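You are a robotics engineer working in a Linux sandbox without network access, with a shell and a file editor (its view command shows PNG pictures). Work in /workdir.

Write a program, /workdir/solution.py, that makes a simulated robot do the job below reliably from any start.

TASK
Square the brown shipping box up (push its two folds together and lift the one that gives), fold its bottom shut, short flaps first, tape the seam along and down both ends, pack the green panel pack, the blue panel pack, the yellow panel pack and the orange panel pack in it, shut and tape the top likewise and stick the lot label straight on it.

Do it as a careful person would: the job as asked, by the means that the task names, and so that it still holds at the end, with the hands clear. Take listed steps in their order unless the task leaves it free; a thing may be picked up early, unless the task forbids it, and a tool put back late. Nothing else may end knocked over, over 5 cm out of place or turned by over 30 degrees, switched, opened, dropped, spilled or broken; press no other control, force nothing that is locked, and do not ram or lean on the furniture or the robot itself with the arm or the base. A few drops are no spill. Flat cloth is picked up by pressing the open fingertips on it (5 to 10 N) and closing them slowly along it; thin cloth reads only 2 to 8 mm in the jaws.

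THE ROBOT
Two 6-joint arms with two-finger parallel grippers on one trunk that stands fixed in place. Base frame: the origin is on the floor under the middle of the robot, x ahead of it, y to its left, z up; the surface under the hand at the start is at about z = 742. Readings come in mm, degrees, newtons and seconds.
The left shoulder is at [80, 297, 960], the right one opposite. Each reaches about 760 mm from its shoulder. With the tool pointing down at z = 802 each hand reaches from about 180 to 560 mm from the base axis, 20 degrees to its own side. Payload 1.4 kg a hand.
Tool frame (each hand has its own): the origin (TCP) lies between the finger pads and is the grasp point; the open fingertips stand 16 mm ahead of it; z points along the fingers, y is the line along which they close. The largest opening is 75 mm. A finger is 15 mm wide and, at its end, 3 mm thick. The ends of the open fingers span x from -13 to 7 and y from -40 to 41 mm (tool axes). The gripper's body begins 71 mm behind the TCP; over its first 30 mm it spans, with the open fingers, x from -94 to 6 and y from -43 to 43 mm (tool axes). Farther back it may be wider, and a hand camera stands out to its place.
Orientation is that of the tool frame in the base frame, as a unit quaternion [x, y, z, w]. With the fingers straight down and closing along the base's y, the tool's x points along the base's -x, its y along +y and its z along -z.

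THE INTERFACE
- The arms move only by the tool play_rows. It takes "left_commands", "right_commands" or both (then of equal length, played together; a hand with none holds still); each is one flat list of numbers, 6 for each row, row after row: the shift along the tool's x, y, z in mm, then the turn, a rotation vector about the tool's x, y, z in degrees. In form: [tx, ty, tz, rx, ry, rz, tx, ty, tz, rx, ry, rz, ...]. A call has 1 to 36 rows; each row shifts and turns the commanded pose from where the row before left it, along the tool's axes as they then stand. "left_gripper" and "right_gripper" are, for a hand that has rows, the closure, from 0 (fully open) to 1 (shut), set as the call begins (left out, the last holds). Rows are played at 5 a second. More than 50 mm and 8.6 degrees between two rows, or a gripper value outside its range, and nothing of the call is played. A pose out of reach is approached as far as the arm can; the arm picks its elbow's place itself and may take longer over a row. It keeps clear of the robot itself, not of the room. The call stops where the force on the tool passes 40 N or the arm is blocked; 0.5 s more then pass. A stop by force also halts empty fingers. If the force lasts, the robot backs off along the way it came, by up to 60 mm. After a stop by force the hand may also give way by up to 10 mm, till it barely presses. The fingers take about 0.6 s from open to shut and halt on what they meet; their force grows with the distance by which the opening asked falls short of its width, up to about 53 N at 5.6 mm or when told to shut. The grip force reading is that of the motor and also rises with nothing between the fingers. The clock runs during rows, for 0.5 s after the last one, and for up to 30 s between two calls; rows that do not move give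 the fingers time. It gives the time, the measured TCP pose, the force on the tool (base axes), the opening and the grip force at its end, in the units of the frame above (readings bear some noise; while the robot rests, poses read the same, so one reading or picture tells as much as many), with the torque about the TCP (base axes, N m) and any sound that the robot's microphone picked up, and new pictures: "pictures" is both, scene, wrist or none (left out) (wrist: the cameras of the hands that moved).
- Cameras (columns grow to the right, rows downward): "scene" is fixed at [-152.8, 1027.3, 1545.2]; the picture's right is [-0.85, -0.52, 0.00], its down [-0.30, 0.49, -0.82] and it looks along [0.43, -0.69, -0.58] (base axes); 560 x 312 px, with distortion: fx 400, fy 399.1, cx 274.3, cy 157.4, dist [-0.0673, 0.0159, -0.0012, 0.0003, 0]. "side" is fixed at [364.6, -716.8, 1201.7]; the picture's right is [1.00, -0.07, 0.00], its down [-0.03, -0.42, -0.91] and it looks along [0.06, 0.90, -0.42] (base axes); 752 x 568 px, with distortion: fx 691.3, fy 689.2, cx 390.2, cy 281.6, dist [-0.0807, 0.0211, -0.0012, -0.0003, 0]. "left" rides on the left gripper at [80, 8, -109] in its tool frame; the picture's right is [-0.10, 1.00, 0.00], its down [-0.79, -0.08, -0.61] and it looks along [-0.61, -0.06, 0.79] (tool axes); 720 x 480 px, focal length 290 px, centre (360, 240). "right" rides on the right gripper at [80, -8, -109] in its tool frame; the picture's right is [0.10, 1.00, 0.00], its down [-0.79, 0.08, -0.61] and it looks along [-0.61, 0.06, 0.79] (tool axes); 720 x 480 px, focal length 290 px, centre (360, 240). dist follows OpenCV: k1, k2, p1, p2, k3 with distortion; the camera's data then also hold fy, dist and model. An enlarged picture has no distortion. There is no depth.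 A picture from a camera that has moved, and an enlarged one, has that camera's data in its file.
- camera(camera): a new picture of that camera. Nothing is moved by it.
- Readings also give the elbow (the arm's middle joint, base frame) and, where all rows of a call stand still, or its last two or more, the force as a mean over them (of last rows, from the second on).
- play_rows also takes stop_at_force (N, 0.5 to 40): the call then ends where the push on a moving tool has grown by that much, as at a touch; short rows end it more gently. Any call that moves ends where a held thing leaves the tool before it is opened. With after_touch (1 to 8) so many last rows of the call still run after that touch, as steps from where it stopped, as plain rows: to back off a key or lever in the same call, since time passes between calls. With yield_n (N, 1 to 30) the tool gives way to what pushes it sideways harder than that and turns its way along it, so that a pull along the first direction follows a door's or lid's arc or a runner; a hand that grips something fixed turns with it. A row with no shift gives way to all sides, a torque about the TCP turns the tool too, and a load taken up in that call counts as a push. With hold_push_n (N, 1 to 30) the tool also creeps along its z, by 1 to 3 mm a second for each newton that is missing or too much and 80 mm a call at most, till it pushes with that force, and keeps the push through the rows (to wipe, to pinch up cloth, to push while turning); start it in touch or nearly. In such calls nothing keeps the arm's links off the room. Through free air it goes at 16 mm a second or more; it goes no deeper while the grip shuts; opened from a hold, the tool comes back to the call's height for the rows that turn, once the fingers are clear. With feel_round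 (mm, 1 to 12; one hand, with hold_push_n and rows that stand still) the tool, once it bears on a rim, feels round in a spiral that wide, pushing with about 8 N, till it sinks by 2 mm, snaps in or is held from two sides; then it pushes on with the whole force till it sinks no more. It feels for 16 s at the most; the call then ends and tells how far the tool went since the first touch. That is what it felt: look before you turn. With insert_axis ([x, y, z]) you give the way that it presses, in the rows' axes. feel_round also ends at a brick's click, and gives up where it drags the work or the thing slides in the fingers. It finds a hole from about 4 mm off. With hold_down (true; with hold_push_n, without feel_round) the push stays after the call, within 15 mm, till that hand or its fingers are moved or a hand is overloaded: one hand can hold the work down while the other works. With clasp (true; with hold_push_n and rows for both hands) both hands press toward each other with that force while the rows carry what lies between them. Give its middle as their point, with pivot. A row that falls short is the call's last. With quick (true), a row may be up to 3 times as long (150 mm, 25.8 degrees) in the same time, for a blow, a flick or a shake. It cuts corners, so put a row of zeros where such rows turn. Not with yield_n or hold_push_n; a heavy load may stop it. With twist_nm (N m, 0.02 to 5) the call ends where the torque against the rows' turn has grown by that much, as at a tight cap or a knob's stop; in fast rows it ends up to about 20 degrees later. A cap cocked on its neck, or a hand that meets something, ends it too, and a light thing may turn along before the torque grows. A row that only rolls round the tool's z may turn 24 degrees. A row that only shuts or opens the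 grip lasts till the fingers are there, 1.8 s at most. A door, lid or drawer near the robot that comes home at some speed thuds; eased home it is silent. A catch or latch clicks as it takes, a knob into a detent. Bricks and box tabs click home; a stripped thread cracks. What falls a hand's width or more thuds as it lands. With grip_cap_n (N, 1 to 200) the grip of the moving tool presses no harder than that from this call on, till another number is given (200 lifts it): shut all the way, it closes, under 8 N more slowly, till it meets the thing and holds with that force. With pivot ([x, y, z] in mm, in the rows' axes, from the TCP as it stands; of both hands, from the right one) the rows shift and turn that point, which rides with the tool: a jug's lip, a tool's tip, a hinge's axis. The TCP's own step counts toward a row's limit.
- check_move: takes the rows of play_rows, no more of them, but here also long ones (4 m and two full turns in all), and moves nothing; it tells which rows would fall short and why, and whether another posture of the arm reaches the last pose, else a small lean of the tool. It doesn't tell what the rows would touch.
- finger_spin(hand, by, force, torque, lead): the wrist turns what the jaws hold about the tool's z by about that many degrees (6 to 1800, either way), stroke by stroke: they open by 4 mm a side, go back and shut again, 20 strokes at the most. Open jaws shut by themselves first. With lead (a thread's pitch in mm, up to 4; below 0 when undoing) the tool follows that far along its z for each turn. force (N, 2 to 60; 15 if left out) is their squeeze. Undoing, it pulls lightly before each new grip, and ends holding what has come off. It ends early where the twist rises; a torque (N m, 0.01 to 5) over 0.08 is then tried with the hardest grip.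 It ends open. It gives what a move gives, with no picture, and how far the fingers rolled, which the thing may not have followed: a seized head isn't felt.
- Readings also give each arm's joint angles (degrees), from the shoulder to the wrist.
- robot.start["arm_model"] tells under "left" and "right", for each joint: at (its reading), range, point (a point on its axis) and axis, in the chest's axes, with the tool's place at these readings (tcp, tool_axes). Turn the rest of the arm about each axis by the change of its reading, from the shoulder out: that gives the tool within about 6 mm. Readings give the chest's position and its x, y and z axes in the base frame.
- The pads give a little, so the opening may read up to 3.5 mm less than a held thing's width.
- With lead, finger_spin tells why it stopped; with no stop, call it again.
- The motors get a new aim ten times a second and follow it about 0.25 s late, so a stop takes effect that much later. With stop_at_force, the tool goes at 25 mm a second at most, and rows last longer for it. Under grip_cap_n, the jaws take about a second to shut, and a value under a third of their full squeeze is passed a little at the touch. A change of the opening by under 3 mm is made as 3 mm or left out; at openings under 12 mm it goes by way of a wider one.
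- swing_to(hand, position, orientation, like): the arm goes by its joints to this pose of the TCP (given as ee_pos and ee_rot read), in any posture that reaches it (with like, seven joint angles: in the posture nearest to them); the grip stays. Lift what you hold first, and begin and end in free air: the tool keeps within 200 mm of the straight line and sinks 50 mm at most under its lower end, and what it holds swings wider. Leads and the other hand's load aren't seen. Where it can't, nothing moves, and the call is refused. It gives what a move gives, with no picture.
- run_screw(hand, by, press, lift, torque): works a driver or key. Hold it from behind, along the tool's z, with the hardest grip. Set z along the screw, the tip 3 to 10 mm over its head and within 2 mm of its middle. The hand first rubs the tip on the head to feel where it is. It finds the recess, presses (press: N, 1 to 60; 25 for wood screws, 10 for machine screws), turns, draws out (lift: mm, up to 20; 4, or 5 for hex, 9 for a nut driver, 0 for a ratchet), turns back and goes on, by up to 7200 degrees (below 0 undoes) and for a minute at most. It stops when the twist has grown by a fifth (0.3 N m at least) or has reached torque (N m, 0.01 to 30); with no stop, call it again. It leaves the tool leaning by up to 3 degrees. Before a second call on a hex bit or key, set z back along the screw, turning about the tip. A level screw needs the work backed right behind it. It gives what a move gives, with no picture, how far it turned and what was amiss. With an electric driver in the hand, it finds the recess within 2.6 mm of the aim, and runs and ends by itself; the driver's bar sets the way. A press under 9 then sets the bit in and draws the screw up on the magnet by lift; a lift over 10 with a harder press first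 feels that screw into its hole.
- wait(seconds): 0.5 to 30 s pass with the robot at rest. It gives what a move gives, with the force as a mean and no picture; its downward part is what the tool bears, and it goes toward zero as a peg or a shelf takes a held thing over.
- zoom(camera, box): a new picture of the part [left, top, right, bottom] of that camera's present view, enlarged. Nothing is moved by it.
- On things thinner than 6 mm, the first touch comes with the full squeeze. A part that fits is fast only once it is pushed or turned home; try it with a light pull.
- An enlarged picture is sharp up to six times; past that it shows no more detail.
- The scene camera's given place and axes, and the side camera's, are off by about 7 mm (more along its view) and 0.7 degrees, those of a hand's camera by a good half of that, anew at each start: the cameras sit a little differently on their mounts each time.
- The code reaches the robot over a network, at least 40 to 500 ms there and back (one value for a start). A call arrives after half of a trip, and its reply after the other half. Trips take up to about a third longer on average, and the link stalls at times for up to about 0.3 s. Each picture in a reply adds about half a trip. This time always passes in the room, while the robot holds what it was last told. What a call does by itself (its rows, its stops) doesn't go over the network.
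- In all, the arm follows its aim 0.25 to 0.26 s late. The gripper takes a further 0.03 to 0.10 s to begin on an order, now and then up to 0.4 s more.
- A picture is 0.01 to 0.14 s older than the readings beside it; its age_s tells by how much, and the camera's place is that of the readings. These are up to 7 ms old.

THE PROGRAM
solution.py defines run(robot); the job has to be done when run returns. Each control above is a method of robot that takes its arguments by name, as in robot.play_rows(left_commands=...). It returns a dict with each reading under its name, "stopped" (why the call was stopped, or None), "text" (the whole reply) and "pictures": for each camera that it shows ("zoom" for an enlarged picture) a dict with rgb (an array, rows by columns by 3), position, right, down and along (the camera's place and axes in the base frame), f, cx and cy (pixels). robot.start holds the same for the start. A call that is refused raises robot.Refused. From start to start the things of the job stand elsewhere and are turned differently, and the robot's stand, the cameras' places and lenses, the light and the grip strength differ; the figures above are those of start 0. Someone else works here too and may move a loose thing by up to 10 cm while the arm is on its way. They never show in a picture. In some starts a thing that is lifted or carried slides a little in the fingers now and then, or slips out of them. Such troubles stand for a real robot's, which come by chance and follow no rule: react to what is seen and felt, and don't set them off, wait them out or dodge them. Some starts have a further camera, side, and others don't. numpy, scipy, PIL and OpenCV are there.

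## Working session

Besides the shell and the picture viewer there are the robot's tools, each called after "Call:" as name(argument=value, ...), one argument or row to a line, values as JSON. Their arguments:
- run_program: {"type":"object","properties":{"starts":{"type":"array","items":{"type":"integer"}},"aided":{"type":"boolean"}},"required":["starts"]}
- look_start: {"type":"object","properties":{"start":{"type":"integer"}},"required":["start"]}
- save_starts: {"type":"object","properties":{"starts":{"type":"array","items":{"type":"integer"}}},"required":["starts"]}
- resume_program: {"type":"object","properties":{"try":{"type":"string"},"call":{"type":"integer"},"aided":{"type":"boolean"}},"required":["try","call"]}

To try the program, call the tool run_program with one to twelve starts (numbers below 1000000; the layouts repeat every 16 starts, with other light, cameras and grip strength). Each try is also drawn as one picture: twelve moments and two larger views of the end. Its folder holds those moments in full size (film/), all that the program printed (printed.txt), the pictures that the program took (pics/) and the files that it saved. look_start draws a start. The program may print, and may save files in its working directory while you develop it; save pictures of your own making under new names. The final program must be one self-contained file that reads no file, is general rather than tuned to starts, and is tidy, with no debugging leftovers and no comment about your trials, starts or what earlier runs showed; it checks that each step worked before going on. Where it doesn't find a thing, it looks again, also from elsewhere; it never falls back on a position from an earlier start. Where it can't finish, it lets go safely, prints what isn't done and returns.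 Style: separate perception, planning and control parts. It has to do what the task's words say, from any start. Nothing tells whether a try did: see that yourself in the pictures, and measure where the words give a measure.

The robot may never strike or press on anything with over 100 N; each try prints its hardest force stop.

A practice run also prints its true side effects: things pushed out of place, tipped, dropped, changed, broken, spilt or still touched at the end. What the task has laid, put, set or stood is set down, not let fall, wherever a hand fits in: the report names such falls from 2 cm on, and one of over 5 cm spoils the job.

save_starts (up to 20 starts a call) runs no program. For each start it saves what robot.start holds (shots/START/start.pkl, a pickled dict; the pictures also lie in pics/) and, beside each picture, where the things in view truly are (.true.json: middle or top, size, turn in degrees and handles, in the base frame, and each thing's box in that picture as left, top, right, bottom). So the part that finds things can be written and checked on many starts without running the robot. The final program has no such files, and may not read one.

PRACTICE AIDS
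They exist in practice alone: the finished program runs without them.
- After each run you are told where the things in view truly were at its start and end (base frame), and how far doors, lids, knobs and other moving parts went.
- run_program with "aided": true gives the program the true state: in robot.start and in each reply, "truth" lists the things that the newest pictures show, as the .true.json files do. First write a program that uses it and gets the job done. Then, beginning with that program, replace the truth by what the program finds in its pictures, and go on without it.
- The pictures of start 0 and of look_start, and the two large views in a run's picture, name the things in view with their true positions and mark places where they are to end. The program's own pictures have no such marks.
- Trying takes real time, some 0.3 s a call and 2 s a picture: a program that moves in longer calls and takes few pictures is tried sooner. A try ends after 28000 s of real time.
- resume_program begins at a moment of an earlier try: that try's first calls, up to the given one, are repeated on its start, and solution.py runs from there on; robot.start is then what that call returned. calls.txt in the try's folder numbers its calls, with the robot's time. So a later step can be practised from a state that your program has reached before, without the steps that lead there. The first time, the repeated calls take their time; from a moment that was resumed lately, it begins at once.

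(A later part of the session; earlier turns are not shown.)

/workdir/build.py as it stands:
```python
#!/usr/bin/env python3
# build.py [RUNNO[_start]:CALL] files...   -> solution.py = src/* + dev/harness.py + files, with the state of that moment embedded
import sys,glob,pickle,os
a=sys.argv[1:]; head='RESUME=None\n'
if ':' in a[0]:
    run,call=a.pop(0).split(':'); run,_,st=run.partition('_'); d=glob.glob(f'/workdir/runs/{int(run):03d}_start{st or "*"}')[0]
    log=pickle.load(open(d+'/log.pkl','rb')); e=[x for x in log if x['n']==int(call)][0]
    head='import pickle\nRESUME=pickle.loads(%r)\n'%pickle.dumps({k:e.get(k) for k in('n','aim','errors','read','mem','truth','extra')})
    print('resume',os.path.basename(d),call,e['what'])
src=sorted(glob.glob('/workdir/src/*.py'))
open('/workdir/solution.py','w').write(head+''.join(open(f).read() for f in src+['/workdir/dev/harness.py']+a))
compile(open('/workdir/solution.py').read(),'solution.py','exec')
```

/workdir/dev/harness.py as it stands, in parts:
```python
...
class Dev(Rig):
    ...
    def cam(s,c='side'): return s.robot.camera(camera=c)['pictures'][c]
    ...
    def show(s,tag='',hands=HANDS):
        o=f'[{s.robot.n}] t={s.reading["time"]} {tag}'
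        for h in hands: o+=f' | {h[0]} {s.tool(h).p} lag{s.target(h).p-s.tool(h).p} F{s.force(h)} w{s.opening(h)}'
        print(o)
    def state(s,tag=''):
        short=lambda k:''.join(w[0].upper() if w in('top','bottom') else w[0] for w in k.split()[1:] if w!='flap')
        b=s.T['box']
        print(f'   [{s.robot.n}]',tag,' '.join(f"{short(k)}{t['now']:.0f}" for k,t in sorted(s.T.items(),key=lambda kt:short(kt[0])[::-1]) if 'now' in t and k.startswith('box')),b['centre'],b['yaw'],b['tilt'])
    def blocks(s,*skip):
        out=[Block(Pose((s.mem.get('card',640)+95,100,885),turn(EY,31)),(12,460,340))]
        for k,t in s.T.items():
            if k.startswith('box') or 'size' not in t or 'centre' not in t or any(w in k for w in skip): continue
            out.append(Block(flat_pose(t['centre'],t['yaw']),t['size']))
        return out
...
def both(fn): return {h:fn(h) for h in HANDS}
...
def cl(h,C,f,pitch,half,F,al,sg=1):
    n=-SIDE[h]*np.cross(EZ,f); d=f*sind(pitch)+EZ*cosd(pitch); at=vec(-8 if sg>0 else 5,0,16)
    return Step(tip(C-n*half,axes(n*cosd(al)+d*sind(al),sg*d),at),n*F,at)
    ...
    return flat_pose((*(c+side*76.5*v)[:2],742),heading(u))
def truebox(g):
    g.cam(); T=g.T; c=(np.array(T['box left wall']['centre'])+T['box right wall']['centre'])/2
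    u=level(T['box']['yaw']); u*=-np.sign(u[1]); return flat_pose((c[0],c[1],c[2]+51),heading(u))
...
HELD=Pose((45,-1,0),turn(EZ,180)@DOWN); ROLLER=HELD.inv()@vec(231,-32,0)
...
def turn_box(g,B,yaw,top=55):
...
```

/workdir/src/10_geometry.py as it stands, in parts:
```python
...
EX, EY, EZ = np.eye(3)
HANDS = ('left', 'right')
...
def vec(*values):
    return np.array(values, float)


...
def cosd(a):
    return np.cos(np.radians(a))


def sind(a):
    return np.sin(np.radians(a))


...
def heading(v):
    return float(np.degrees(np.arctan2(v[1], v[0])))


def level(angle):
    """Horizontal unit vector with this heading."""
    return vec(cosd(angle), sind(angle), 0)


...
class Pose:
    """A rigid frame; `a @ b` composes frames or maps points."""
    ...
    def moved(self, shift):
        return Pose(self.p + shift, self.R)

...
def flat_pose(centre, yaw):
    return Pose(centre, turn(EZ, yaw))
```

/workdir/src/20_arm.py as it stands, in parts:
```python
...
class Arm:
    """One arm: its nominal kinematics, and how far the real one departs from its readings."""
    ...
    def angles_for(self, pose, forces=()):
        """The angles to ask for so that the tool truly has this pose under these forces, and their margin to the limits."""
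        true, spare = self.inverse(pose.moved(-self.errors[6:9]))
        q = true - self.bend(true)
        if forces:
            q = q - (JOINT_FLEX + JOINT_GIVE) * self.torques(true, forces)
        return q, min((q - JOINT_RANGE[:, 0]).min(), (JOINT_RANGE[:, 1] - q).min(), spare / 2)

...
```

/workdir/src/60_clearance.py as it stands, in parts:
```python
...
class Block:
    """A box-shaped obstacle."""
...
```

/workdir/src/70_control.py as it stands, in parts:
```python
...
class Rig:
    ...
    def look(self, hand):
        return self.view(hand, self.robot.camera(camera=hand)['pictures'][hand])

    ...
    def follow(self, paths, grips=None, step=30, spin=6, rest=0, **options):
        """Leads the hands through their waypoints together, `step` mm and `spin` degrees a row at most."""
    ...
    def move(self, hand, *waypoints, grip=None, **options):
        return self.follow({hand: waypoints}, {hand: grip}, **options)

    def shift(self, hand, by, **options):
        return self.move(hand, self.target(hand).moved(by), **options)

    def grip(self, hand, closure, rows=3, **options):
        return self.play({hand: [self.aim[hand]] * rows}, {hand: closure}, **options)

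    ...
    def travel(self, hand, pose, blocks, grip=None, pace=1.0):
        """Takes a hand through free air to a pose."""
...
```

```bash
cd /workdir && for f in e5 e6 e10 e16 e21 e22 e26; do echo "#### $f"; cat dev/$f.py; done; cat tools/dry.py tools/lib.py tools/layouts.py tools/last.sh
```

```text
#### e5
def main(g):
    g.known(); B=g.flat(); O=B.p; u,v=B.R[:,0],B.R[:,1]
    Rl=turn(u,12)@lean(u,45,-v)
    R=lambda t: lean(-u,t,-v)
    g.jump(left=tip(O-u*125+EZ*100,Rl),right=tip(O+u*272+EZ*120,R(25)),grips={'left':1,'right':1})
    g.follow({'left':[tip(O-u*125+EZ*25,Rl)],'right':[tip(O+u*272+EZ*25,R(25))]})
    g.move('left',tip(O-u*125-EZ*15,Rl),step=5,stop_at_force=4)
    g.move('right',tip(O+u*272-EZ*15,R(25)),step=5,stop_at_force=4)
    print('tip z',[(g.tool(h)@(0,0,16))[2] for h in HANDS])
    g.follow({'left':[tip(O-u*110+EZ*0,Rl)],'right':[tip(O+u*245+EZ*5,R(25))]},step=4); g.show('pinch')
    H=O+u*110+EZ*3
    def arc(a,r=135,s=0): return tip(H+u*s+r*(u*cosd(a)+EZ*sind(a)),R(25+min(a,90)/6))
    g.move('right',*[arc(x) for x in np.arange(2.5,80.1,2.5)]); g.cam(); g.show(80); g.state()
    S=100
    g.follow({'left':[tip(O+u*(S-110)+EZ*3,Rl)],'right':[arc(80,135,S)]},step=8); g.cam(); g.show('shift'); g.state()
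    g.move('right',*[arc(x,135,S) for x in np.arange(82.5,105.1,2.5)],arc(105,125,S)); g.cam(); g.state()
    g.shift('left',-u*25+EZ*10,step=6); g.jump(left=Pose((330,330,900),turn(u,12)@DOWN))
    g.move('right',*[arc(x,125,S) for x in np.arange(108,147.1,3)]); g.cam(); g.show(147); g.state()
    g.move('right',*[arc(x,140,S) for x in np.arange(144,100,-4)]); g.cam(); g.show('back'); g.state()
    g.shift('right',u*50+EZ*30); g.cam(); g.state('free')
    B=g.flat(); u,v=B.R[:,0],B.R[:,1]; C=B.p+EZ*77
    g.jump(left=clasp('left',C+EZ*40,v,125,half=150),right=clasp('right',C+EZ*40,v,125,half=150),grips={'left':0,'right':0})
    g.follow(both(lambda h:[clasp(h,C,v,125,half=125)])); g.cam(); g.state()
    g.follow(both(lambda h:[clasp(h,C,v,125,half=98)]),step=4); g.cam(); g.show('clasp'); g.state()
    C2=vec(400,0,905)
    g.follow(both(lambda h:[clasp(h,C+EZ*25,v,125,half=98),clasp(h,C2,EX,135,half=98)]),step=12); g.cam(); g.show('lift'); g.state()
    g.follow(both(lambda h:[clasp(h,C2,EX,p,half=98) for p in range(140,216,5)]),step=12); g.cam(); g.show('roll'); g.state()
    g.follow(both(lambda h:[clasp(h,C2-EZ*39,EX,215,half=98)]),step=6); g.cam(); g.show('down'); g.state()
    g.follow(both(lambda h:[clasp(h,C2-EZ*39,EX,215,half=135)]),step=6); g.cam(); g.cam('scene'); g.show('free'); g.state()
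#### e6
def main(g):
    B=g.flat(); O=B.p; u,v=B.R[:,0],B.R[:,1]
    R=lean(-u,40,-v); H=O+u*110+EZ*3
    def arc(a,r): return tip(H+r*(u*cosd(a)+EZ*sind(a)),R)
    g.shift('right',-EZ*15+u*8,step=4); g.cam(); g.show('more'); g.state()
    g.robot.wait(seconds=4); g.cam(); g.state()
    g.move('right',arc(135,150),*[arc(x,165) for x in np.arange(130,104,-5)],arc(100,185),step=8); g.cam(); g.show('back'); g.state()
    g.shift('right',u*60+EZ*20); g.cam(); g.state('free')
    B=g.flat(); u,v=B.R[:,0],B.R[:,1]; C=B.p+EZ*77
    tube=Block(flat_pose(C,heading(u)),(245,255,158))
    for h in HANDS: g.travel(h,clasp(h,C+EZ*10,v,128,half=150),g.blocks()+[tube],grip=0)
    g.follow(both(lambda h:[clasp(h,C,v,128,half=125)])); g.cam(); g.state()
    g.follow(both(lambda h:[clasp(h,C,v,128,half=98)]),step=4); g.cam(); g.show('clasp'); g.state()
    C2=vec(380,0,905)
    g.follow(both(lambda h:[clasp(h,C+EZ*25,v,128,half=98),clasp(h,C2,EX,138,half=98)]),step=12); g.cam(); g.show('lift'); g.state()
    g.follow(both(lambda h:[clasp(h,C2,EX,p,half=98) for p in range(143,219,5)]),step=12); g.cam(); g.show('roll'); g.state()
    g.follow(both(lambda h:[clasp(h,C2-EZ*39,EX,218,half=98)]),step=6); g.cam(); g.show('down'); g.state()
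    g.follow(both(lambda h:[clasp(h,C2-EZ*39,EX,218,half=112),clasp(h,C2-EZ*39,EX,205,half=135)]),step=6); g.cam(); g.cam('scene'); g.show('free'); g.state()
#### e10
def main(g):
    calibrate(g)
    g.cam('scene'); B=g.flat(); O=B.p; u,v=B.R[:,0],B.R[:,1]
    Rl=turn(u,12)@lean(u,45,-v)
    R=lambda t: lean(-u,t,-v)
    g.travel('left',tip(O-u*125+EZ*100,Rl),g.blocks(),grip=1); g.travel('right',tip(O+u*272+EZ*120,R(25)),g.blocks(),grip=1)
    g.follow({'left':[tip(O-u*125+EZ*25,Rl)],'right':[tip(O+u*272+EZ*25,R(25))]})
    g.move('left',tip(O-u*125-EZ*15,Rl),step=5,stop_at_force=4)
    g.move('right',tip(O+u*272-EZ*15,R(25)),step=5,stop_at_force=4)
    z={h:(g.tool(h)@(0,0,16))[2]-742 for h in HANDS}; print('tip z',z)
    for h in HANDS: g.arms[h].errors[8]-=np.clip(z[h],-4,3)
    g.follow({'left':[tip(O-u*110+EZ*0,Rl)],'right':[tip(O+u*245+EZ*1,R(25))]},step=4); g.show('pinch')
    H=O+u*110+EZ*3
    def arc(a,r=135,s=0): return tip(H+u*s+r*(u*cosd(a)+EZ*sind(a)),R(25+min(a,90)/6))
    g.move('right',*[arc(x) for x in np.arange(2.5,80.1,2.5)]); g.cam('scene'); g.state()
    S=100
    g.follow({'left':[tip(O+u*(S-110)+EZ*3,Rl)],'right':[arc(80,135,S)]},step=8)
    g.move('right',*[arc(x,135,S) for x in np.arange(82.5,105.1,2.5)],arc(105,122,S))
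    g.shift('left',-u*25+EZ*10,step=6); g.jump(left=Pose((330,330,920),turn(u,12)@DOWN))
    g.move('right',*[arc(x,120,S) for x in np.arange(108,150.1,3)]); g.cam('scene'); g.state()
    g.move('right',arc(135,150,S),*[arc(x,165,S) for x in np.arange(130,104,-5)],arc(100,185,S),step=8)
    g.shift('right',u*60+EZ*20); g.cam('scene'); g.state('free')
    cl=lambda h,C,f,p,half: clasp(h,C,f,p,38,half,-1)
    B=g.flat(); u,v=B.R[:,0],B.R[:,1]; C=B.p+EZ*80
    tube=Block(flat_pose(C,heading(u)),(245,255,158))
    for h in HANDS: g.travel(h,cl(h,C+EZ*20,v,140,140),g.blocks()+[tube],grip=0)
    go=lambda d,half,**k: g.follow(both(lambda h:[cl(h,C+d,v,140,half)]),**k)
    go(0*v,125,step=8); go(0*v,95,step=4,rest=3); g.show('clasp')
    go(EZ*30,95,step=4); g.cam('scene'); g.state('lift'); g.show()
    go(0*v,95,step=4); go(0*v,130,step=6)
#### e16
def main(g):
    B=g.flat(); u,v=B.R[:,0],B.R[:,1]; C=B.p+EZ*77
    tube=Block(flat_pose(C,heading(u)),(245,255,158))
    for h in HANDS: g.travel(h,cl(h,C+EZ*30,v,140,140,0,35).pose,g.blocks()+[tube],grip=0)
    C=C+EZ*18
    g.follow(both(lambda h:[cl(h,C,v,140,x,F,35) for x,F in((125,0),(113,0),(113,3))]),step=5)
    C=vec(C[0],0,C[2]); v=level(0)
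    g.follow(both(lambda h:[cl(h,C,v,140,113,3,35)]),step=6,spin=2); g.cam(); g.state('aligned')
    g.follow(both(lambda h:[cl(h,C,v,140,118,0,35),cl(h,C,v,112,118,0,14),cl(h,C,v,112,113,0,14),cl(h,C,v,112,113,6,14)]),step=6,spin=4,rest=2); g.cam(); g.state('clasped'); g.show()
    def at(th,lift,half=113,F=6):
        c=vec(C[0]+(400-C[0])*th/90,0,742+125.5*sind(th)+78*cosd(th)+lift)+17*(EZ*cosd(th)+v*sind(th))
        return both(lambda h:cl(h,c,v,112+th,half,F,14))
    path=[at(0,15)]+[at(t,15) for t in range(5,91,5)]
    g.follow(both(lambda h:[p[h] for p in path[:10]]),step=12); g.cam(); g.state('45'); g.show()
    g.follow(both(lambda h:[p[h] for p in path[10:]]),step=12); g.cam(); g.state('90'); g.show()
    g.follow(both(lambda h:[at(90,0)[h]]),step=4); g.cam(); g.state('down'); g.show()
    g.follow(both(lambda h:[at(90,0,113,0)[h],at(90,0,135,0)[h]]),step=6); g.cam(); g.state('free')
    print(g.T['box'],g.T.get('box inside'))
#### e21
def main(g):
    B=truebox(g); u,v=B.R[:,0],B.R[:,1]; print(B.p,heading(u))
    g.follow(both(lambda h:[cl(h,B.p-EZ*30,v,185,150,0,20),shortflap(B,h,-30,55)]),both(lambda h:1))
    a0=-10
    for top in (130,145,160):
        g.follow(both(lambda h:[shortflap(B,h,a,F=np.clip((a-a0-10)/5,0,4.5)) for a in list(range(a0,top,10))+[top]]),step=10,rest=2); g.cam(); g.state(f'at {top}'); g.show()
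        a0=45
        g.follow(both(lambda h:[shortflap(B,h,a) for a in range(top-10,a0,-10)]+[shortflap(B,h,a0,60),shortflap(B,h,0,110)]),step=14); g.cam(); g.state('back')
        B=truebox(g)
        g.follow(both(lambda h:[longflap(B,h,-15,100,s=70),longflap(B,h,-15,58)]))
        g.follow(both(lambda h:[longflap(B,h,a,F=np.clip(a/3,0,5)) for a in range(-5,26,5)]),step=8,rest=2); g.cam(); g.state('long 25'); g.show()
        if g.T['box front bottom flap']['now']>18: break
        g.follow(both(lambda h:[longflap(B,h,-15,58),longflap(B,h,-15,100,s=70),shortflap(B,h,0,110),shortflap(B,h,a0,60)]))
    else: return
    g.follow(both(lambda h:[longflap(B,h,a,F=5) for a in range(30,91,10)]),step=8,rest=2); g.cam(); g.state('long 90'); g.show()
    g.follow(both(lambda h:[longflap(B,h,a,F=max(0,a-48)/9) for a in range(80,29,-10)]+[longflap(B,h,30,110,s=40)]),step=10); g.cam(); g.state('released')
#### e22
def main(g):
    B=truebox(g); u,v=B.R[:,0],B.R[:,1]; print(B.p,heading(u))
    for top in (150,154,158,162):
        g.follow(both(lambda h:[longflap(B,h,-15,100,s=70),longflap(B,h,-15,58)]))
        g.follow(both(lambda h:[longflap(B,h,a,F=np.clip(a/2,0,7)) for a in range(-5,41,5)]),step=8,rest=2); g.cam(); g.state('long 40'); g.show()
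        if g.T['box front bottom flap']['now']>33: break
        g.follow(both(lambda h:[longflap(B,h,-15,58),longflap(B,h,-15,100,s=70),shortflap(B,h,0,110),shortflap(B,h,55,60)]))
        B=truebox(g)
        g.follow(both(lambda h:[shortflap(B,h,a,F=np.clip((a-65)/8,0,4.5)) for a in list(range(60,top,10))+[top]]),step=12,rest=2); g.cam(); g.state(f'at {top}')
        g.follow(both(lambda h:[shortflap(B,h,a) for a in range(top-10,55,-10)]+[shortflap(B,h,55,60),shortflap(B,h,0,110)]),step=14); g.cam(); g.state('back')
        B=truebox(g)
    else: return
    g.follow(both(lambda h:[longflap(B,h,a,F=7) for a in range(50,91,10)]),step=8,rest=2); g.cam(); g.state('long 90'); g.show()
    g.follow(both(lambda h:[longflap(B,h,a,F=max(0,a-48)/7) for a in range(80,29,-10)]+[longflap(B,h,30,100,s=70)]),step=10); g.cam(); g.state('released')
#### e26
def main(g):
    B=truebox(g); W=lambda *a:gunstep(B,*a); H=lambda *a:holdflaps(B,-60,*a,30)
    def rep(tag):
        G=g.tool('right')@HELD.inv(); r=B.inv()@(g.tool('right')@ROLLER)
        print(f'[{g.robot.n}]',tag,'roller',r,'phi',round(np.degrees(np.arcsin(-G.R[:,0]@B.R[:,0])),1),'F',g.force('right')@B.R,g.force('left')@B.R)
    shut=Block(Pose(B.p-EZ*88,B.R),(226,156,176))
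    swept=np.vstack([g.body('right').spheres(g.arms['right'].angles_for(W(*a).pose)[0]) for a in ((45,14,5),(0,14,-5),(-30,14,-12),(-60,14,-20),(-108,14,-38),(-125,-48,-48),(-150,60,-20))])
    S=lambda o,F=0,out=0:touch(B@(o[0],56,1.5),-EZ,o[1],F,out)
    o,sc=best([(s,R) for s in(0,40,-40) for R in attitudes(-B.R[:,1])+attitudes(B.R[:,0])],lambda o,f:rate(g,'left',[S(o,10),S(o,0,25)],g.blocks('gun'),[shut]*2,floor=f,spheres=swept)); print('left',sc,o[0],o[1][:,2]*10,o[1][:,0]*10)
    g.move('left',H(45,0),H(30,11),H(0,11),step=8,rest=2); g.grip('left',.6); g.cam(); g.state('held')
    g.travel('right',W(160,-55,10).pose,g.blocks('gun')+[shut])
    g.move('right',W(125,-55,10),W(125,-55,10,(-5.5,0,0)),step=8,rest=2); rep('press')
    g.move('right',W(125,-12,10,(-5.5,0,0)),W(125,-12,10),step=8); rep('up')
    g.move('right',W(126,10,10),W(118,17,10),W(102,14,10),W(102,14,10,(0,0,-6.5)),step=8,rest=1); rep('corner')
    g.move('right',W(45,14,5,(0,0,-6.5)),step=8,rest=1); rep('top'); g.zoom_at('side',B@(60,0,0),150); g.state()
    g.move('left',H(0,0),H(30,0),step=12)
    g.travel('left',S(o,0,25).pose,g.blocks('gun')+[shut],grip=1); g.move('left',S(o),S(o,10),step=8)
    g.move('right',W(0,14,-5,(0,0,-6.5)),W(-60,14,-20,(0,0,-6.5)),W(-101,14,-38,(0,0,-6.5)),W(-101,14,-38),step=8); rep('end'); g.cam(); g.state()
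    g.move('right',W(-118,16,-44),W(-128,6,-48),W(-125,-12,-48),W(-125,-12,-48,(5.5,0,0)),step=8,rest=1); rep('edge')
    g.move('right',W(-125,-55,-48,(5.5,0,0)),step=8,rest=1); rep('down'); g.zoom_at('scene',B@(-110,0,-20),170); g.state()
    for phi in (-40,-34,-28,-22):
        g.move('right',W(-125,-55,phi,(4,0,0)),step=8,rest=1); rep('cut')
        if 'snap' in g.reading['text']: break
    g.move('right',W(-125,-55,phi),W(-150,-50,-35),step=8,rest=1); rep('away')
    g.move('right',W(-150,60,-20),step=12); g.move('left',S(o),S(o,0,40),step=12)
    g.travel('left',Pose((300,420,960),DOWN),g.blocks('gun')+[shut]); g.zoom_at('scene',B@(-60,0,-20),220); g.zoom_at('side',B@(0,0,0),170); g.state()
#!/usr/bin/env python3
# dry.py [start] : run solution.py against a kinematic mock (no physics)
import sys,pickle,os,numpy as np
sys.path.insert(0,'/workdir/tools'); from layouts import full
from scipy.spatial.transform import Rotation
N={}; exec(compile(open('/workdir/solution.py').read(),'solution.py','exec'),N)
st=int(sys.argv[1]) if len(sys.argv)>1 else 116
class Mock:
    class Refused(Exception): pass
    def __init__(s):
        s.start=pickle.load(open(f'/workdir/shots/{st}/start.pkl','rb')); R=N.get('RESUME')
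        s.pics=s.start['pictures']; s.r=dict(R['read'] if R else s.start); s.t=s.r['time']
        if not R: s.start['truth']=list(full(st).values())
        s.arms={h:N['Arm'](h) for h in N['HANDS']}
        s.p={h:N['Pose'](*R['aim'][h]) if R else N['Pose'](s.r[h+'_ee_pos'],Rotation.from_quat(s.r[h+'_ee_rot']).as_matrix()) for h in N['HANDS']}
    def out(s):
        for h,p in s.p.items():
            q=s.arms[h].inverse(p)[0]
            s.r.update({h+'_ee_pos':list(p.p),h+'_ee_rot':list(Rotation.from_matrix(p.R).as_quat()),h+'_joint angles':list(np.insert(q,2,0))})
        s.r.update(time=round(s.t,1),stopped=None,text='',pictures=dict(s.pics,zoom=s.pics['scene'],side=s.pics['scene'])); s.r.pop('truth',None); return dict(s.r)
    def play_rows(s,**k):
        for h in s.p:
            rows=np.array(k.get(h+'_commands',[])).reshape(-1,6)
            if len(rows): n=len(rows)
            for r in rows:
                m=3 if k.get('quick') else 1
                assert np.linalg.norm(r[:3])<=50*m and np.linalg.norm(r[3:])<=8.6*m,('row too long',r)
                s.p[h]=s.p[h]@N['Pose'](r[:3],N['from_rotvec'](r[3:]))
            if h+'_gripper' in k: s.r[h+'_width']=75*(1-k[h+'_gripper'])
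        s.t+=.2*n+.7; return s.out()
    def __getattr__(s,n): return lambda **k: s.out()
N['calibrate_arms']=lambda arms,views:(np.zeros((0,3)),True)
os.makedirs('/tmp/dry',exist_ok=True); os.chdir('/tmp/dry'); m=Mock(); N['run'](m); print('dry time',round(m.t))
# offline helpers: exec the src modules, load logs, build Views
import glob,pickle,sys,os,json
RESUME=None
for _f in sorted(glob.glob('/workdir/src/*.py')): exec(compile(open(_f).read(),_f,'exec'))
exec(open('/workdir/dev/harness.py').read())
from PIL import Image
def load(run,start='*'):
    return pickle.load(open(glob.glob(f'/workdir/runs/{int(run):03d}_start{start}')[0]+'/log.pkl','rb'))
def arms_of(errors):
    arms={h:Arm(h) for h in HANDS}
    for h in HANDS: arms[h].errors=np.array(errors[h],float)
    return arms
def views_of(log,arms=None):
    """{call: View} for hand pictures and their zooms"""
    arms=arms or arms_of(log[-1]['errors']); out={}; last=None
    for k,e in enumerate(log):
        if 'left_joint angles' in e: last=e
        elif last is None: last=e['read']
        for c,p in (e.get('pictures') or {}).items():
            h=c if c in HANDS else None
            if c=='zoom':
                h=[h for h in HANDS if np.linalg.norm(np.array(p['position'])-last[h+'_ee_pos'])<150]; h=h[0] if h else None
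            if h: out[(e.get('n',k),c)]=View(p,arms[h],np.array(last[h+'_joint angles'])[[0,1,3,4,5,6]],last[h+'_width'])
    return out
def ortho(view,frame,xr,yr,res=.5):
    xs=np.arange(*xr,res); ys=np.arange(yr[1],yr[0],-res); X,Y=np.meshgrid(xs,ys)
    px,d=view.project(frame@np.stack([X,Y,0*X],-1)); px[d<5]=-10
    return view.sample(view.rgb,px)
def grid(img,xr,yr,res=.5,step=20):
    img=img.copy()
    for x in range(int(np.ceil(xr[0]/step))*step,int(xr[1]),step):
        c=int((x-xr[0])/res); img[::3,c]=(0,255,255); cv2.putText(img,str(x),(c+1,10),0,.33,(255,255,0))
    for y in range(int(np.ceil(yr[0]/step))*step,int(yr[1]),step):
        r=int((yr[1]-y)/res)-1; img[r,::3]=(0,255,255); cv2.putText(img,str(y),(0,r-1),0,.33,(255,255,0))
    return img
def sheet(imgs,cols,out='/workdir/view/m.png',w=None):
    if w: imgs=[cv2.resize(i,(w,int(i.shape[0]*w/i.shape[1])),interpolation=cv2.INTER_AREA) for i in imgs]
    imgs=[np.dstack([i]*3) if i.ndim==2 else i for i in imgs]
    H=max(i.shape[0] for i in imgs); W=max(i.shape[1] for i in imgs); rows=-(-len(imgs)//cols)
    M=np.zeros((H*rows,W*cols,3),np.uint8)
    for k,i in enumerate(imgs): M[H*(k//cols):H*(k//cols)+i.shape[0],W*(k%cols):W*(k%cols)+i.shape[1]]=i
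    Image.fromarray(M).save(out)
def triangulate(pairs):
    A=np.zeros((3,3)); b=np.zeros(3)
    for v,px in pairs:
        d=v.rays(px); P=np.eye(3)-np.outer(d,d); A+=P; b+=P@v.pose.p
    p=np.linalg.solve(A,b); return p,[round(float(np.linalg.norm(v.project(p)[0]-px)),1) for v,px in pairs]
import json,glob,math
def layout(s):
    T={}
    for f in glob.glob(f'/workdir/shots/{s}/pics/*.true.json'):
        d=json.load(open(f))
        for t in (d if isinstance(d,list) else d['things']): T[t['name'].replace('brown shipping ','')]=t
    return T
def full(s):
    T={}
    for k in [s%16]+[k for k in range(116,136) if k%16==s%16]: T.update(layout(k))
    if 'box' not in T:
        w=T['box right wall']; vx,vy=-w['axis'][0],-w['axis'][1]; ux,uy=vy,-vx; c=w['centre']
        T['box']=dict(name='brown shipping box',centre=[c[0]-185*ux,c[1]-185*uy,744.],yaw=round(math.degrees(math.atan2(uy,ux))),tilt=0)
    return T
#!/bin/bash
# last.sh pattern cols width [first] [count] : montage of the newest run's pictures
d=${RUN:-$(ls -d /workdir/runs/*/ | tail -1)}
python3 /workdir/tools/montage.py /workdir/view/m.png $2 $3 $(ls $d/pics/*.png | grep -v '/000_' | grep -E "$1" | tail -n +${4:-1} | head -${5:-24})
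```

```bash
cd /workdir && cat src/40_calibration.py; ls shots | head -40; ls runs | tail -5; du -sh runs
```

```text
# ======================================================================================
# Perception: calibrating the arms from their own pictures
# ======================================================================================

CALIBRATION_POSTURES = [[-24, 32, 86, 80, 64, 7], [18, 1, 120, 24, 81, -17], [-8, 27, 93, 83, 33, -80],
                        [-1, 23, 91, 74, 48, -100], [33, 2, 81, 84, 105, -105], [20, 4, 149, -50, 70, -72],
                        [48, -8, 136, 19, 137, 35], [-8, 4, 146, -31, 32, 90], [16, -2, 77, 51, 75, 94],
                        [-13, 28, 103, 62, 34, 67]]
ERROR_SPREAD = np.r_[[.5] * 3, [3] * 3, 15, 8, 6, [2.5] * 3, [.3] * 3]
VIEW_SLACK = np.r_[[.6] * 3, [.1] * 3]
FINGERTIP_MARKS = np.array([[6.2, -39.2, 15.5], [6.2, 39.2, 15.5]])
TIP_SPREAD = .8


def find_features(view):
    grey = cv2.cvtColor(view.rgb, cv2.COLOR_RGB2GRAY)
    keys, codes = cv2.SIFT_create(1500, contrastThreshold=.015).detectAndCompute(grey, view.clear() * 255)
    if codes is None:
        return np.zeros((0, 2)), np.zeros((0, 128), np.float32)
    return np.array([k.pt for k in keys]) - .25, np.sqrt(codes / codes.sum(1, keepdims=True))


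def match_features(a, b, found_a, found_b, gate, ratio):
    """Index pairs of features that look alike and lie within `gate` radians of their epipolar planes."""
    normals = np.cross(b.pose.p - a.pose.p, a.rays(found_a[0]))
    normals /= np.linalg.norm(normals, axis=1, keepdims=True)
    likeness = found_a[1] @ found_b[1].T
    likeness[np.abs(normals @ b.rays(found_b[0]).T) > gate] = 0
    best = likeness.argmax(1)
    two = np.sqrt(np.maximum(2 - 2 * np.partition(likeness, -2, axis=1)[:, -2:], 0))
    first = np.nonzero((two[:, 1] < np.minimum(ratio * two[:, 0], .55)) & (likeness.argmax(0)[best] == np.arange(len(best))))[0]
    second = best[first]
    if len(first) < 12:
        return []
    kept = cv2.findEssentialMat((found_a[0][first] - a.centre) / a.f, (found_b[0][second] - b.centre) / b.f,
                                np.eye(3), cv2.RANSAC, .999, 1.2 / a.f)[1]
    if kept is None or kept.sum() < 12:
        return []
    return list(zip(first[kept[:, 0] > 0], second[kept[:, 0] > 0]))


def build_tracks(views, found, gate, ratio):
    """Scene points, and their sightings as (view index, point index, pixel) arrays."""
    parent = {}

    def root(node):
        while parent.setdefault(node, node) != node:
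            node = parent[node]
        return node

    for i, j in itertools.combinations(range(len(views)), 2):
        if min(len(found[i][0]), len(found[j][0])) > 12:
            for m, n in match_features(views[i], views[j], found[i], found[j], gate, ratio):
                parent[root((i, m))] = root((j, n))
    groups = {}
    for node in list(parent):
        groups.setdefault(root(node), []).append(node)
    points, sightings = [], []
    for group in groups.values():
        if len(group) < 3 or len({i for i, _ in group}) < .8 * len(group):
            continue
        rays = np.array([views[i].rays(found[i][0][m]) for i, m in group])
        origins = np.array([views[i].pose.p for i, _ in group])
        across = np.eye(3) - rays[:, :, None] * rays[:, None, :]
        if np.linalg.eigvalsh(across.sum(0))[0] < .006 * len(group):
            continue
        point = np.linalg.solve(across.sum(0), np.einsum('nij,nj->i', across, origins))
        if ((point - origins) * rays).sum(1).min() > 80:
            sightings += [(i, len(points), *found[i][0][m]) for i, m in group]
            points.append(point)
    if len(points) < 40:
        raise Failure('the hand cameras see too little to calibrate the arms')
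    sightings = np.array(sightings)
    return np.array(points), sightings[:, 0].astype(int), sightings[:, 1].astype(int), sightings[:, 2:]


def find_fingertips(views):
    """Pixels of the two open fingertips: they alone stay dark in all of one camera's views."""
    bright = np.percentile([v.rgb[170:270, 250:470].max(2) for v in views], 85, axis=0).astype(np.float32)
    bright = cv2.resize(bright, None, fx=4, fy=4)
    dark = bright < (np.percentile(bright, 5) + np.median(bright)) / 2
    labels = cv2.connectedComponents(cv2.morphologyEx(dark.astype(np.uint8), cv2.MORPH_OPEN, np.ones((5, 5))))[1]
    tips = []
    for column in (274, 456):
        label = labels[-20, (column - 250) * 4]
        rows, columns = np.nonzero(labels == label)
        top = rows < rows.min() + 12
        if label == 0 or not 8 < top.sum() / 16 < 30:
            return None
        tips.append([250 + (columns[top].mean() + .5) / 4 - .5, 170 + rows.min() / 4 - .5])
    return np.array(tips)


def error_sensitivity(arm, q, camera=True):
    """How the camera (or the tool) shifts and turns with each of the arm's errors."""
    tool, points, directions = arm.chain(q + arm.bend(q))
    at = (tool @ arm.mount()).p if camera else tool.p
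    J = np.zeros((6, 15))
    J[:3, :6], J[3:, :6] = np.radians(np.cross(directions, at - points)).T, directions.T
    J[:3, 6:9] = np.eye(3)
    if camera:
        J[:3, 9:12] = J[3:, 12:15] = tool.R
    return J


def arm_evidence(arm, view, tips):
    """Weighted residuals and Jacobian of what is known about one arm's errors apart from the scene."""
    residuals, rows = [arm.errors / ERROR_SPREAD], [np.diag(1 / ERROR_SPREAD)]
    usual = Pose((380, 150 * arm.side, 800), DOWN)
    q = arm.inverse(usual)[0]
    residuals.append(((arm.correction(q) @ usual).p - usual.p) / 5)
    rows.append(error_sensitivity(arm, q, camera=False)[:3] / 5)
    if tips is not None:
        mount = arm.mount()
        for mark, pixel in zip(FINGERTIP_MARKS, tips):
            x, y, z = mount.inv() @ mark
            slope = view.f / z * np.array([[1, 0, -x / z], [0, 1, -y / z]]) @ mount.R.T
            residuals.append((view.centre + view.f * vec(x, y) / z - pixel) / TIP_SPREAD)
            rows.append(np.hstack([np.zeros((2, 9)), -slope, np.radians(slope @ skew(mark - mount.p))]) / TIP_SPREAD)
    return np.concatenate(residuals), np.vstack(rows)


def adjust_bundle(arms, views, tips, tracks, scales):
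    """Fits the arms' errors and the scene points to the sightings; returns the points and pixel errors."""
    points, view_of, point_of, pixels = tracks
    size, slack = 30 + 6 * len(views), np.zeros((len(views), 6))
    for scale in scales:
        link = np.zeros((6 * len(views), size))
        for i, view in enumerate(views):
            view.place()
            view.pose = Pose(view.pose.p + slack[i, :3], from_rotvec(slack[i, 3:]) @ view.pose.R)
            start = 15 * HANDS.index(view.arm.hand)
            link[6 * i:6 * i + 6, start:start + 15] = error_sensitivity(view.arm, view.q)
        link[:, 30:] = np.eye(6 * len(views))
        R = np.array([v.pose.R for v in views])[view_of]
        d = points[point_of] - np.array([v.pose.p for v in views])[view_of]
        local = np.einsum('nji,nj->ni', R, d)
        depth = np.maximum(local[:, 2:], 20)
        miss = views[0].centre + views[0].f * local[:, :2] / depth - pixels
        error = np.linalg.norm(miss, axis=1)
        weight = 2 / np.sqrt(1 + (error / scale) ** 2)
        by_point = np.concatenate([np.tile(np.eye(2), (len(d), 1, 1)), -(local[:, :2] / depth)[:, :, None]], 2)
        by_point = (views[0].f * weight / depth[:, 0])[:, None, None] * by_point @ R.transpose(0, 2, 1)
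        by_view = np.concatenate([-by_point, np.radians(by_point @ skew(d))], 2)
        miss = (miss * weight[:, None])[:, :, None]
        Hp, gp = np.tile(1e-4 * np.eye(3), (len(points), 1, 1)), np.zeros((len(points), 3, 1))
        Hv, gv = np.zeros((len(views), 6, 6)), np.zeros((len(views), 6, 1))
        mixed = np.zeros((len(points), len(views), 6, 3))
        for total, index, left, right in ((Hp, point_of, by_point, by_point), (gp, point_of, by_point, miss),
                                          (Hv, view_of, by_view, by_view), (gv, view_of, by_view, miss),
                                          (mixed, (point_of, view_of), by_view, by_point)):
            np.add.at(total, index, left.transpose(0, 2, 1) @ right)
        mixed = mixed.reshape(len(points), -1, 3)
        Hp_inverse = np.linalg.inv(Hp)
        reduced = mixed @ Hp_inverse
        H = -np.tensordot(reduced, mixed, ([0, 2], [0, 2]))
        for i in range(len(views)):
            H[6 * i:6 * i + 6, 6 * i:6 * i + 6] += Hv[i]
        H, g = link.T @ H @ link, link.T @ (gv.ravel() - (reduced @ gp).sum(0).ravel())
        firmness = np.tile(VIEW_SLACK ** -2, len(views))
        H[30:, 30:] += np.diag(firmness)
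        g[30:] += firmness * slack.ravel()
        for k, hand in enumerate(HANDS):
            residual, J = arm_evidence(arms[hand], views[0], tips[hand])
            H[15 * k:15 * k + 15, 15 * k:15 * k + 15] += J.T @ J
            g[15 * k:15 * k + 15] += J.T @ residual
        step = -np.linalg.solve(H, g)
        points = points - (Hp_inverse @ (gp + mixed.transpose(0, 2, 1) @ (link @ step)[:, None]))[:, :, 0]
        for k, hand in enumerate(HANDS):
            arms[hand].errors += step[15 * k:15 * k + 15]
        slack += step[30:].reshape(-1, 6)
    return points, error


def calibrate_arms(arms, views):
    """Finds both arms' errors from pictures of the still scene; returns its points and whether the fit is sound."""
    found = [find_features(v) for v in views]
    tips = {h: find_fingertips([v for v in views if v.arm.hand == h]) for h in HANDS}
    adjust_bundle(arms, views, tips, build_tracks(views, found, .25, .75), (30, 20, 10, 5, 3, 2, 1.5, 1, 1))
    tracks = build_tracks(views, found, .012, .85)
    points, error = adjust_bundle(arms, views, tips, tracks, (3, 2, 1, .7, .5, .5, .5, .5))
    good = error < 1.5
    per_view = np.bincount(tracks[1], good, len(views))
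    for view in views:
        view.place()
    sound = all(sum(n > 25 for n, v in zip(per_view, views) if v.arm.hand == h) >= 7 for h in HANDS)
    return points[np.bincount(tracks[2], good) >= 3], sound


0
1
10
11
116
117
118
119
12
120
121
122
123
124
125
126
127
128
129
13
130
131
132
133
134
135
14
15
2
3
4
5
6
7
8
9
042_start0
043_start0
044_start0
045_start0
046_start0
1.2G	runs
```

View /workdir/start0/pics/000_side.png

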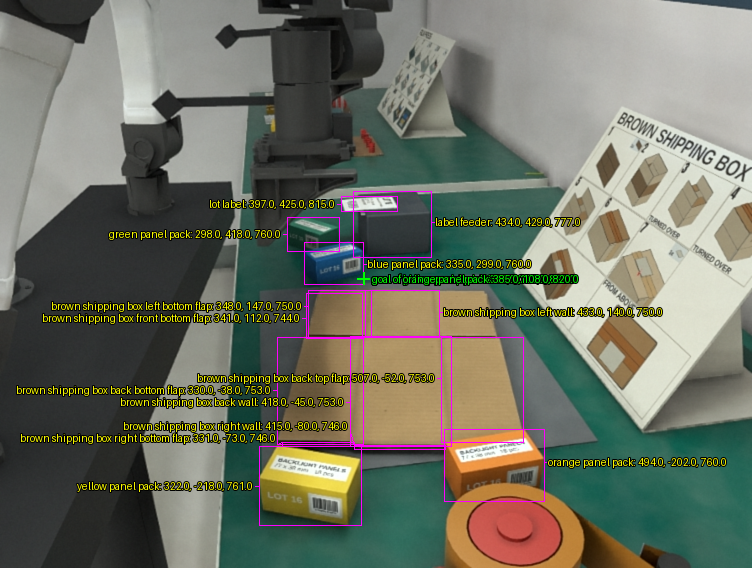

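```bash
cd /workdir && cat >> dev/harness.py <<'EOF'
def park_gun(g,box,G=flat_pose((330,-540,769),45)):
    g.travel('right',(G@HELD).moved(EZ*70),g.blocks('gun')+[box])
    g.move('right',(G@HELD).moved(EZ*1),step=8); g.loads['right']=None; g.shift('right',EZ*0); g.grip('right',.3); g.shift('right',EZ*90); g.look('right')
    print('gun',g.T['red tape gun'])
def roll_path(C,f,x1,y1,p0,way,dims,off,lift=15):
    """dims = (near, far, below, above) extents about C; off = (along f, up) clasp offset"""
    corners=np.array([(a,b) for a in(-dims[0],dims[1]) for b in(-dims[2],dims[3])],float)
    def at(th,lift=lift,half=113,F=6,al=14):
        t=way*th; drop=-(corners[:,1]*cosd(t)-corners[:,0]*sind(t)).min()
        c=vec(C[0]+(x1-C[0])*th/90,C[1]+(y1-C[1])*th/90,742+drop+lift)+off[0]*(f*cosd(t)-EZ*sind(t))+off[1]*(EZ*cosd(t)+f*sind(t))
        return both(lambda h:cl(h,c,f,p0+t,half,F,al))
    return at
EOF
cat > dev/e27.py <<'EOF'
def main(g):
    B=truebox(g); shut=Block(Pose(B.p-EZ*88,B.R),(226,156,176))
    park_gun(g,shut)
    turn_box(g,B,-85,0); B=truebox(g); print(B.p,heading(B.R[:,0])); g.state('turned')
    v=B.R[:,1]; C=B.p-EZ*51; shut=Block(Pose(B.p-EZ*88,B.R),(226,156,176))
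    for h in HANDS: g.travel(h,cl(h,C,v,150,140,0,35).pose,g.blocks()+[shut],grip=0)
    g.follow(both(lambda h:[cl(h,C,v,150,x,F,35) for x,F in((125,0),(113,0),(113,3))]),step=5)
    C=vec(C[0],0,C[2]); v=level(0)
    g.follow(both(lambda h:[cl(h,C,v,150,113,3,35)]),step=6,spin=2); g.cam(); g.state('aligned')
    g.follow(both(lambda h:[cl(h,C,v,150,120,0,35)]),step=6); B=truebox(g); C=B.p-EZ*51; print(C,heading(B.R[:,0]))
    at=roll_path(C,v,380,0,205,-1,(77,77,126,53),(0,-5))
    go=lambda path,**k:g.follow(both(lambda h:[p[h] for p in path]),**k)
    go([at(0,0,120,0),at(0,0,113,0),at(0,0)],step=6,spin=4,rest=2); g.cam(); g.state('clasped'); g.show()
    go([at(t) for t in range(0,46,5)],step=12); g.cam(); g.state('45'); g.show()
    go([at(t) for t in range(50,91,5)],step=12); g.cam(); g.state('90'); g.show()
    go([at(90,-3)],step=4); g.cam(); g.state('down'); g.show()
    go([at(90,-3,113,0),at(90,-3,125,0)],step=6); g.cam(); g.state('free'); print(g.T['box left wall'],g.T['box right wall'])
EOF
./build.py 46:126 dev/e27.py; tools/dry.py 128 | grep -E 'UNR|EXC|dry|left|right' | cut -c1-200
```

```text
resume 046_start0 126 zoom
left 19 [ 4.2 -6.4 -6.4] [-5.2 -7.5  4.1]
right 21 [-0.4  8.1 -5.9] [-7.3  3.8  5.7]
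EXC Failure('no free way for the left arm') ['run:829', 'main:958', 'travel:731', 'find_route:568']
dry time 289
```

```bash
cd /workdir && python3 - <<'EOF'
import re
s=open('dev/harness.py').read()
s=s.replace("def truebox(g):\n","def truebox(g,expect=None):\n    if expect is not None and type(g.robot.r).__name__=='Mock': return expect\n")
open('dev/harness.py','w').write(s)
s=open('dev/e27.py').read()
s=s.replace("turn_box(g,B,-85,0); B=truebox(g)","turn_box(g,B,-85,0); B=truebox(g,flat_pose(B.p,-90))").replace("B=truebox(g); C=B.p-EZ*51; print","B=truebox(g,flat_pose(C+EZ*51,-90)); C=B.p-EZ*51; print")
open('dev/e27.py','w').write(s)
EOF
./build.py 46:126 dev/e27.py; tools/dry.py 128 | grep -E 'UNR|EXC|dry|^left|^right' | cut -c1-200
```

```text
resume 046_start0 126 zoom
left 19 [ 4.2 -6.4 -6.4] [-5.2 -7.5  4.1]
right 21 [-0.4  8.1 -5.9] [-7.3  3.8  5.7]
  UNREACH right 8 9 [ 364.5 -121.5  848.5] [  4.8  45.  156.5 -95.4  12.7 -82.2] -7.4
  UNREACH right 4 5 [ 364.6 -121.5  830.6] [  4.8  51.2 154.7 -99.8  12.7 -82.2] -11.8
  UNREACH right 0 6 [ 368.3 -125.2  829.6] [  4.3  51.2 154.7 -99.7  13.7 -82.2] -11.7
dry time 320
```

```bash
cd /workdir && cat > /tmp/a.py <<'EOF'
exec(open('/workdir/tools/lib.py').read())
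arms={h:Arm(h) for h in HANDS}
for al in (14,):
  for z in (795,830,868,910,950):
    print('z',z,end=': ')
    for x in (260,300,340,380,420,460,500):
        ok=[p for p in range(60,330,5) if min(arms[h].angles_for(cl(h,vec(x,0,z),EX,p,113,0,al).pose)[1] for h in HANDS)>3]
        print(x,(ok[0],ok[-1],len(ok)*5-5-(ok[-1]-ok[0])) if ok else None,end=' ')
    print()
for p in (200,220,240,260,280):
    print(p,arms['left'].angles_for(cl('left',vec(340,0,830),EX,p,113,0,14).pose))
EOF
python3 /tmp/a.py
```

```text
z 795: 260 (155, 260, 0) 300 (145, 250, 0) 340 (135, 245, 0) 380 (130, 235, 0) 420 (120, 230, 0) 460 (115, 220, 0) 500 (105, 210, 0) 
z 830: 260 (160, 255, 0) 300 (135, 250, 0) 340 (130, 240, 0) 380 (125, 235, 0) 420 (115, 225, 0) 460 (110, 220, 0) 500 (105, 210, 0) 
z 868: 260 (155, 250, 0) 300 (135, 245, 0) 340 (120, 235, 0) 380 (115, 230, 0) 420 (110, 225, 0) 460 (105, 215, 0) 500 (100, 210, 0) 
z 910: 260 (145, 245, 0) 300 (130, 240, 0) 340 (110, 230, 0) 380 (110, 225, 0) 420 (105, 220, 0) 460 (100, 210, 0) 500 (95, 205, 0) 
z 950: 260 (135, 235, 0) 300 (120, 230, 0) 340 (100, 225, 0) 380 (100, 220, 0) 420 (95, 215, 0) 460 (90, 205, 0) 500 (85, 200, 0) 
200 (array([  3.5,  33. , 123.9,  28.7,  12.9, -75.4]), np.float64(10.899808464849881))
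220 (array([  3.3,  43.9, 109.4,  54.9,  11.9, -78. ]), np.float64(9.870112267281103))
240 (array([  3.1,  56.5,  95.5,  80.3,  11.2, -82.1]), np.float64(7.729750071442737))
260 (array([  3. ,  69.1,  83.8, 104.3,  10.9, -87.2]), np.float64(-16.346602585647148))
280 (array([  3. ,  80.2,  76.5, 125.9,  11.2, -92.7]), np.float64(-37.87689348143469))
```

```bash
cd /workdir && cat > dev/e27.py <<'EOF'
def main(g):
    B=truebox(g); shut=Block(Pose(B.p-EZ*88,B.R),(226,156,176))
    park_gun(g,shut)
    turn_box(g,B,-85,0); B=truebox(g,flat_pose(B.p,-90)); print(B.p,heading(B.R[:,0])); g.state('turned')
    v=B.R[:,1]; C=B.p-EZ*51; shut=Block(Pose(B.p-EZ*88,B.R),(226,156,176))
    for h in HANDS: g.travel(h,cl(h,C,v,150,140,0,35).pose,g.blocks()+[shut],grip=0)
    g.follow(both(lambda h:[cl(h,C,v,150,x,F,35) for x,F in((125,0),(113,0),(113,3))]),step=5)
    C=vec(C[0],0,C[2]); v=level(0)
    g.follow(both(lambda h:[cl(h,C,v,150,113,3,35)]),step=6,spin=2); g.cam(); g.state('aligned')
    g.follow(both(lambda h:[cl(h,C,v,150,120,0,35)]),step=6); B=truebox(g,flat_pose(C+EZ*51,-90)); C=B.p-EZ*51; print(C,heading(B.R[:,0]))
    go=lambda path,**k:g.follow(both(lambda h:[p[h] for p in path]),**k)
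    def roll(at):
        go([at(0,0,120,0),at(0,0,113,0),at(0,0)],step=6,spin=4,rest=2); g.cam(); g.state('clasped'); g.show()
        go([at(t) for t in range(0,46,5)],step=12); g.cam(); g.state('45'); g.show()
        go([at(t) for t in range(50,91,5)],step=12); g.cam(); g.state('90'); g.show()
        go([at(90,-3)],step=4); g.cam(); g.state('down'); g.show()
        go([at(90,-3,113,0),at(90,-3,125,0)],step=6); g.cam(); g.state('free'); print(g.T['box left wall']['centre'],g.T['box right wall']['centre'])
    roll(roll_path(C,v,400,0,122,1,(77,77,126,53),(-35,0)))
    C=vec(400,0,819)
    if type(g.robot.r).__name__!='Mock': C=(np.array(g.T['box left wall']['centre'])+g.T['box right wall']['centre'])/2
    at=roll_path(C,v,400,0,135,1,(126,53,77,77),(-15,0))
    go([at(0,0,125,0)],step=12,spin=6)
    roll(at)
EOF
./build.py 46:126 dev/e27.py; tools/dry.py 128 | grep -E 'UNR|EXC|dry|^left|^right' | cut -c1-200
```

```text
resume 046_start0 126 zoom
left 19 [ 4.2 -6.4 -6.4] [-5.2 -7.5  4.1]
right 21 [-0.4  8.1 -5.9] [-7.3  3.8  5.7]
  UNREACH left 5 6 [409.6 148.3 819.7] [ -0.2  66.7  73.   89.6  12.4 -85.4] -1.6
dry time 333
```

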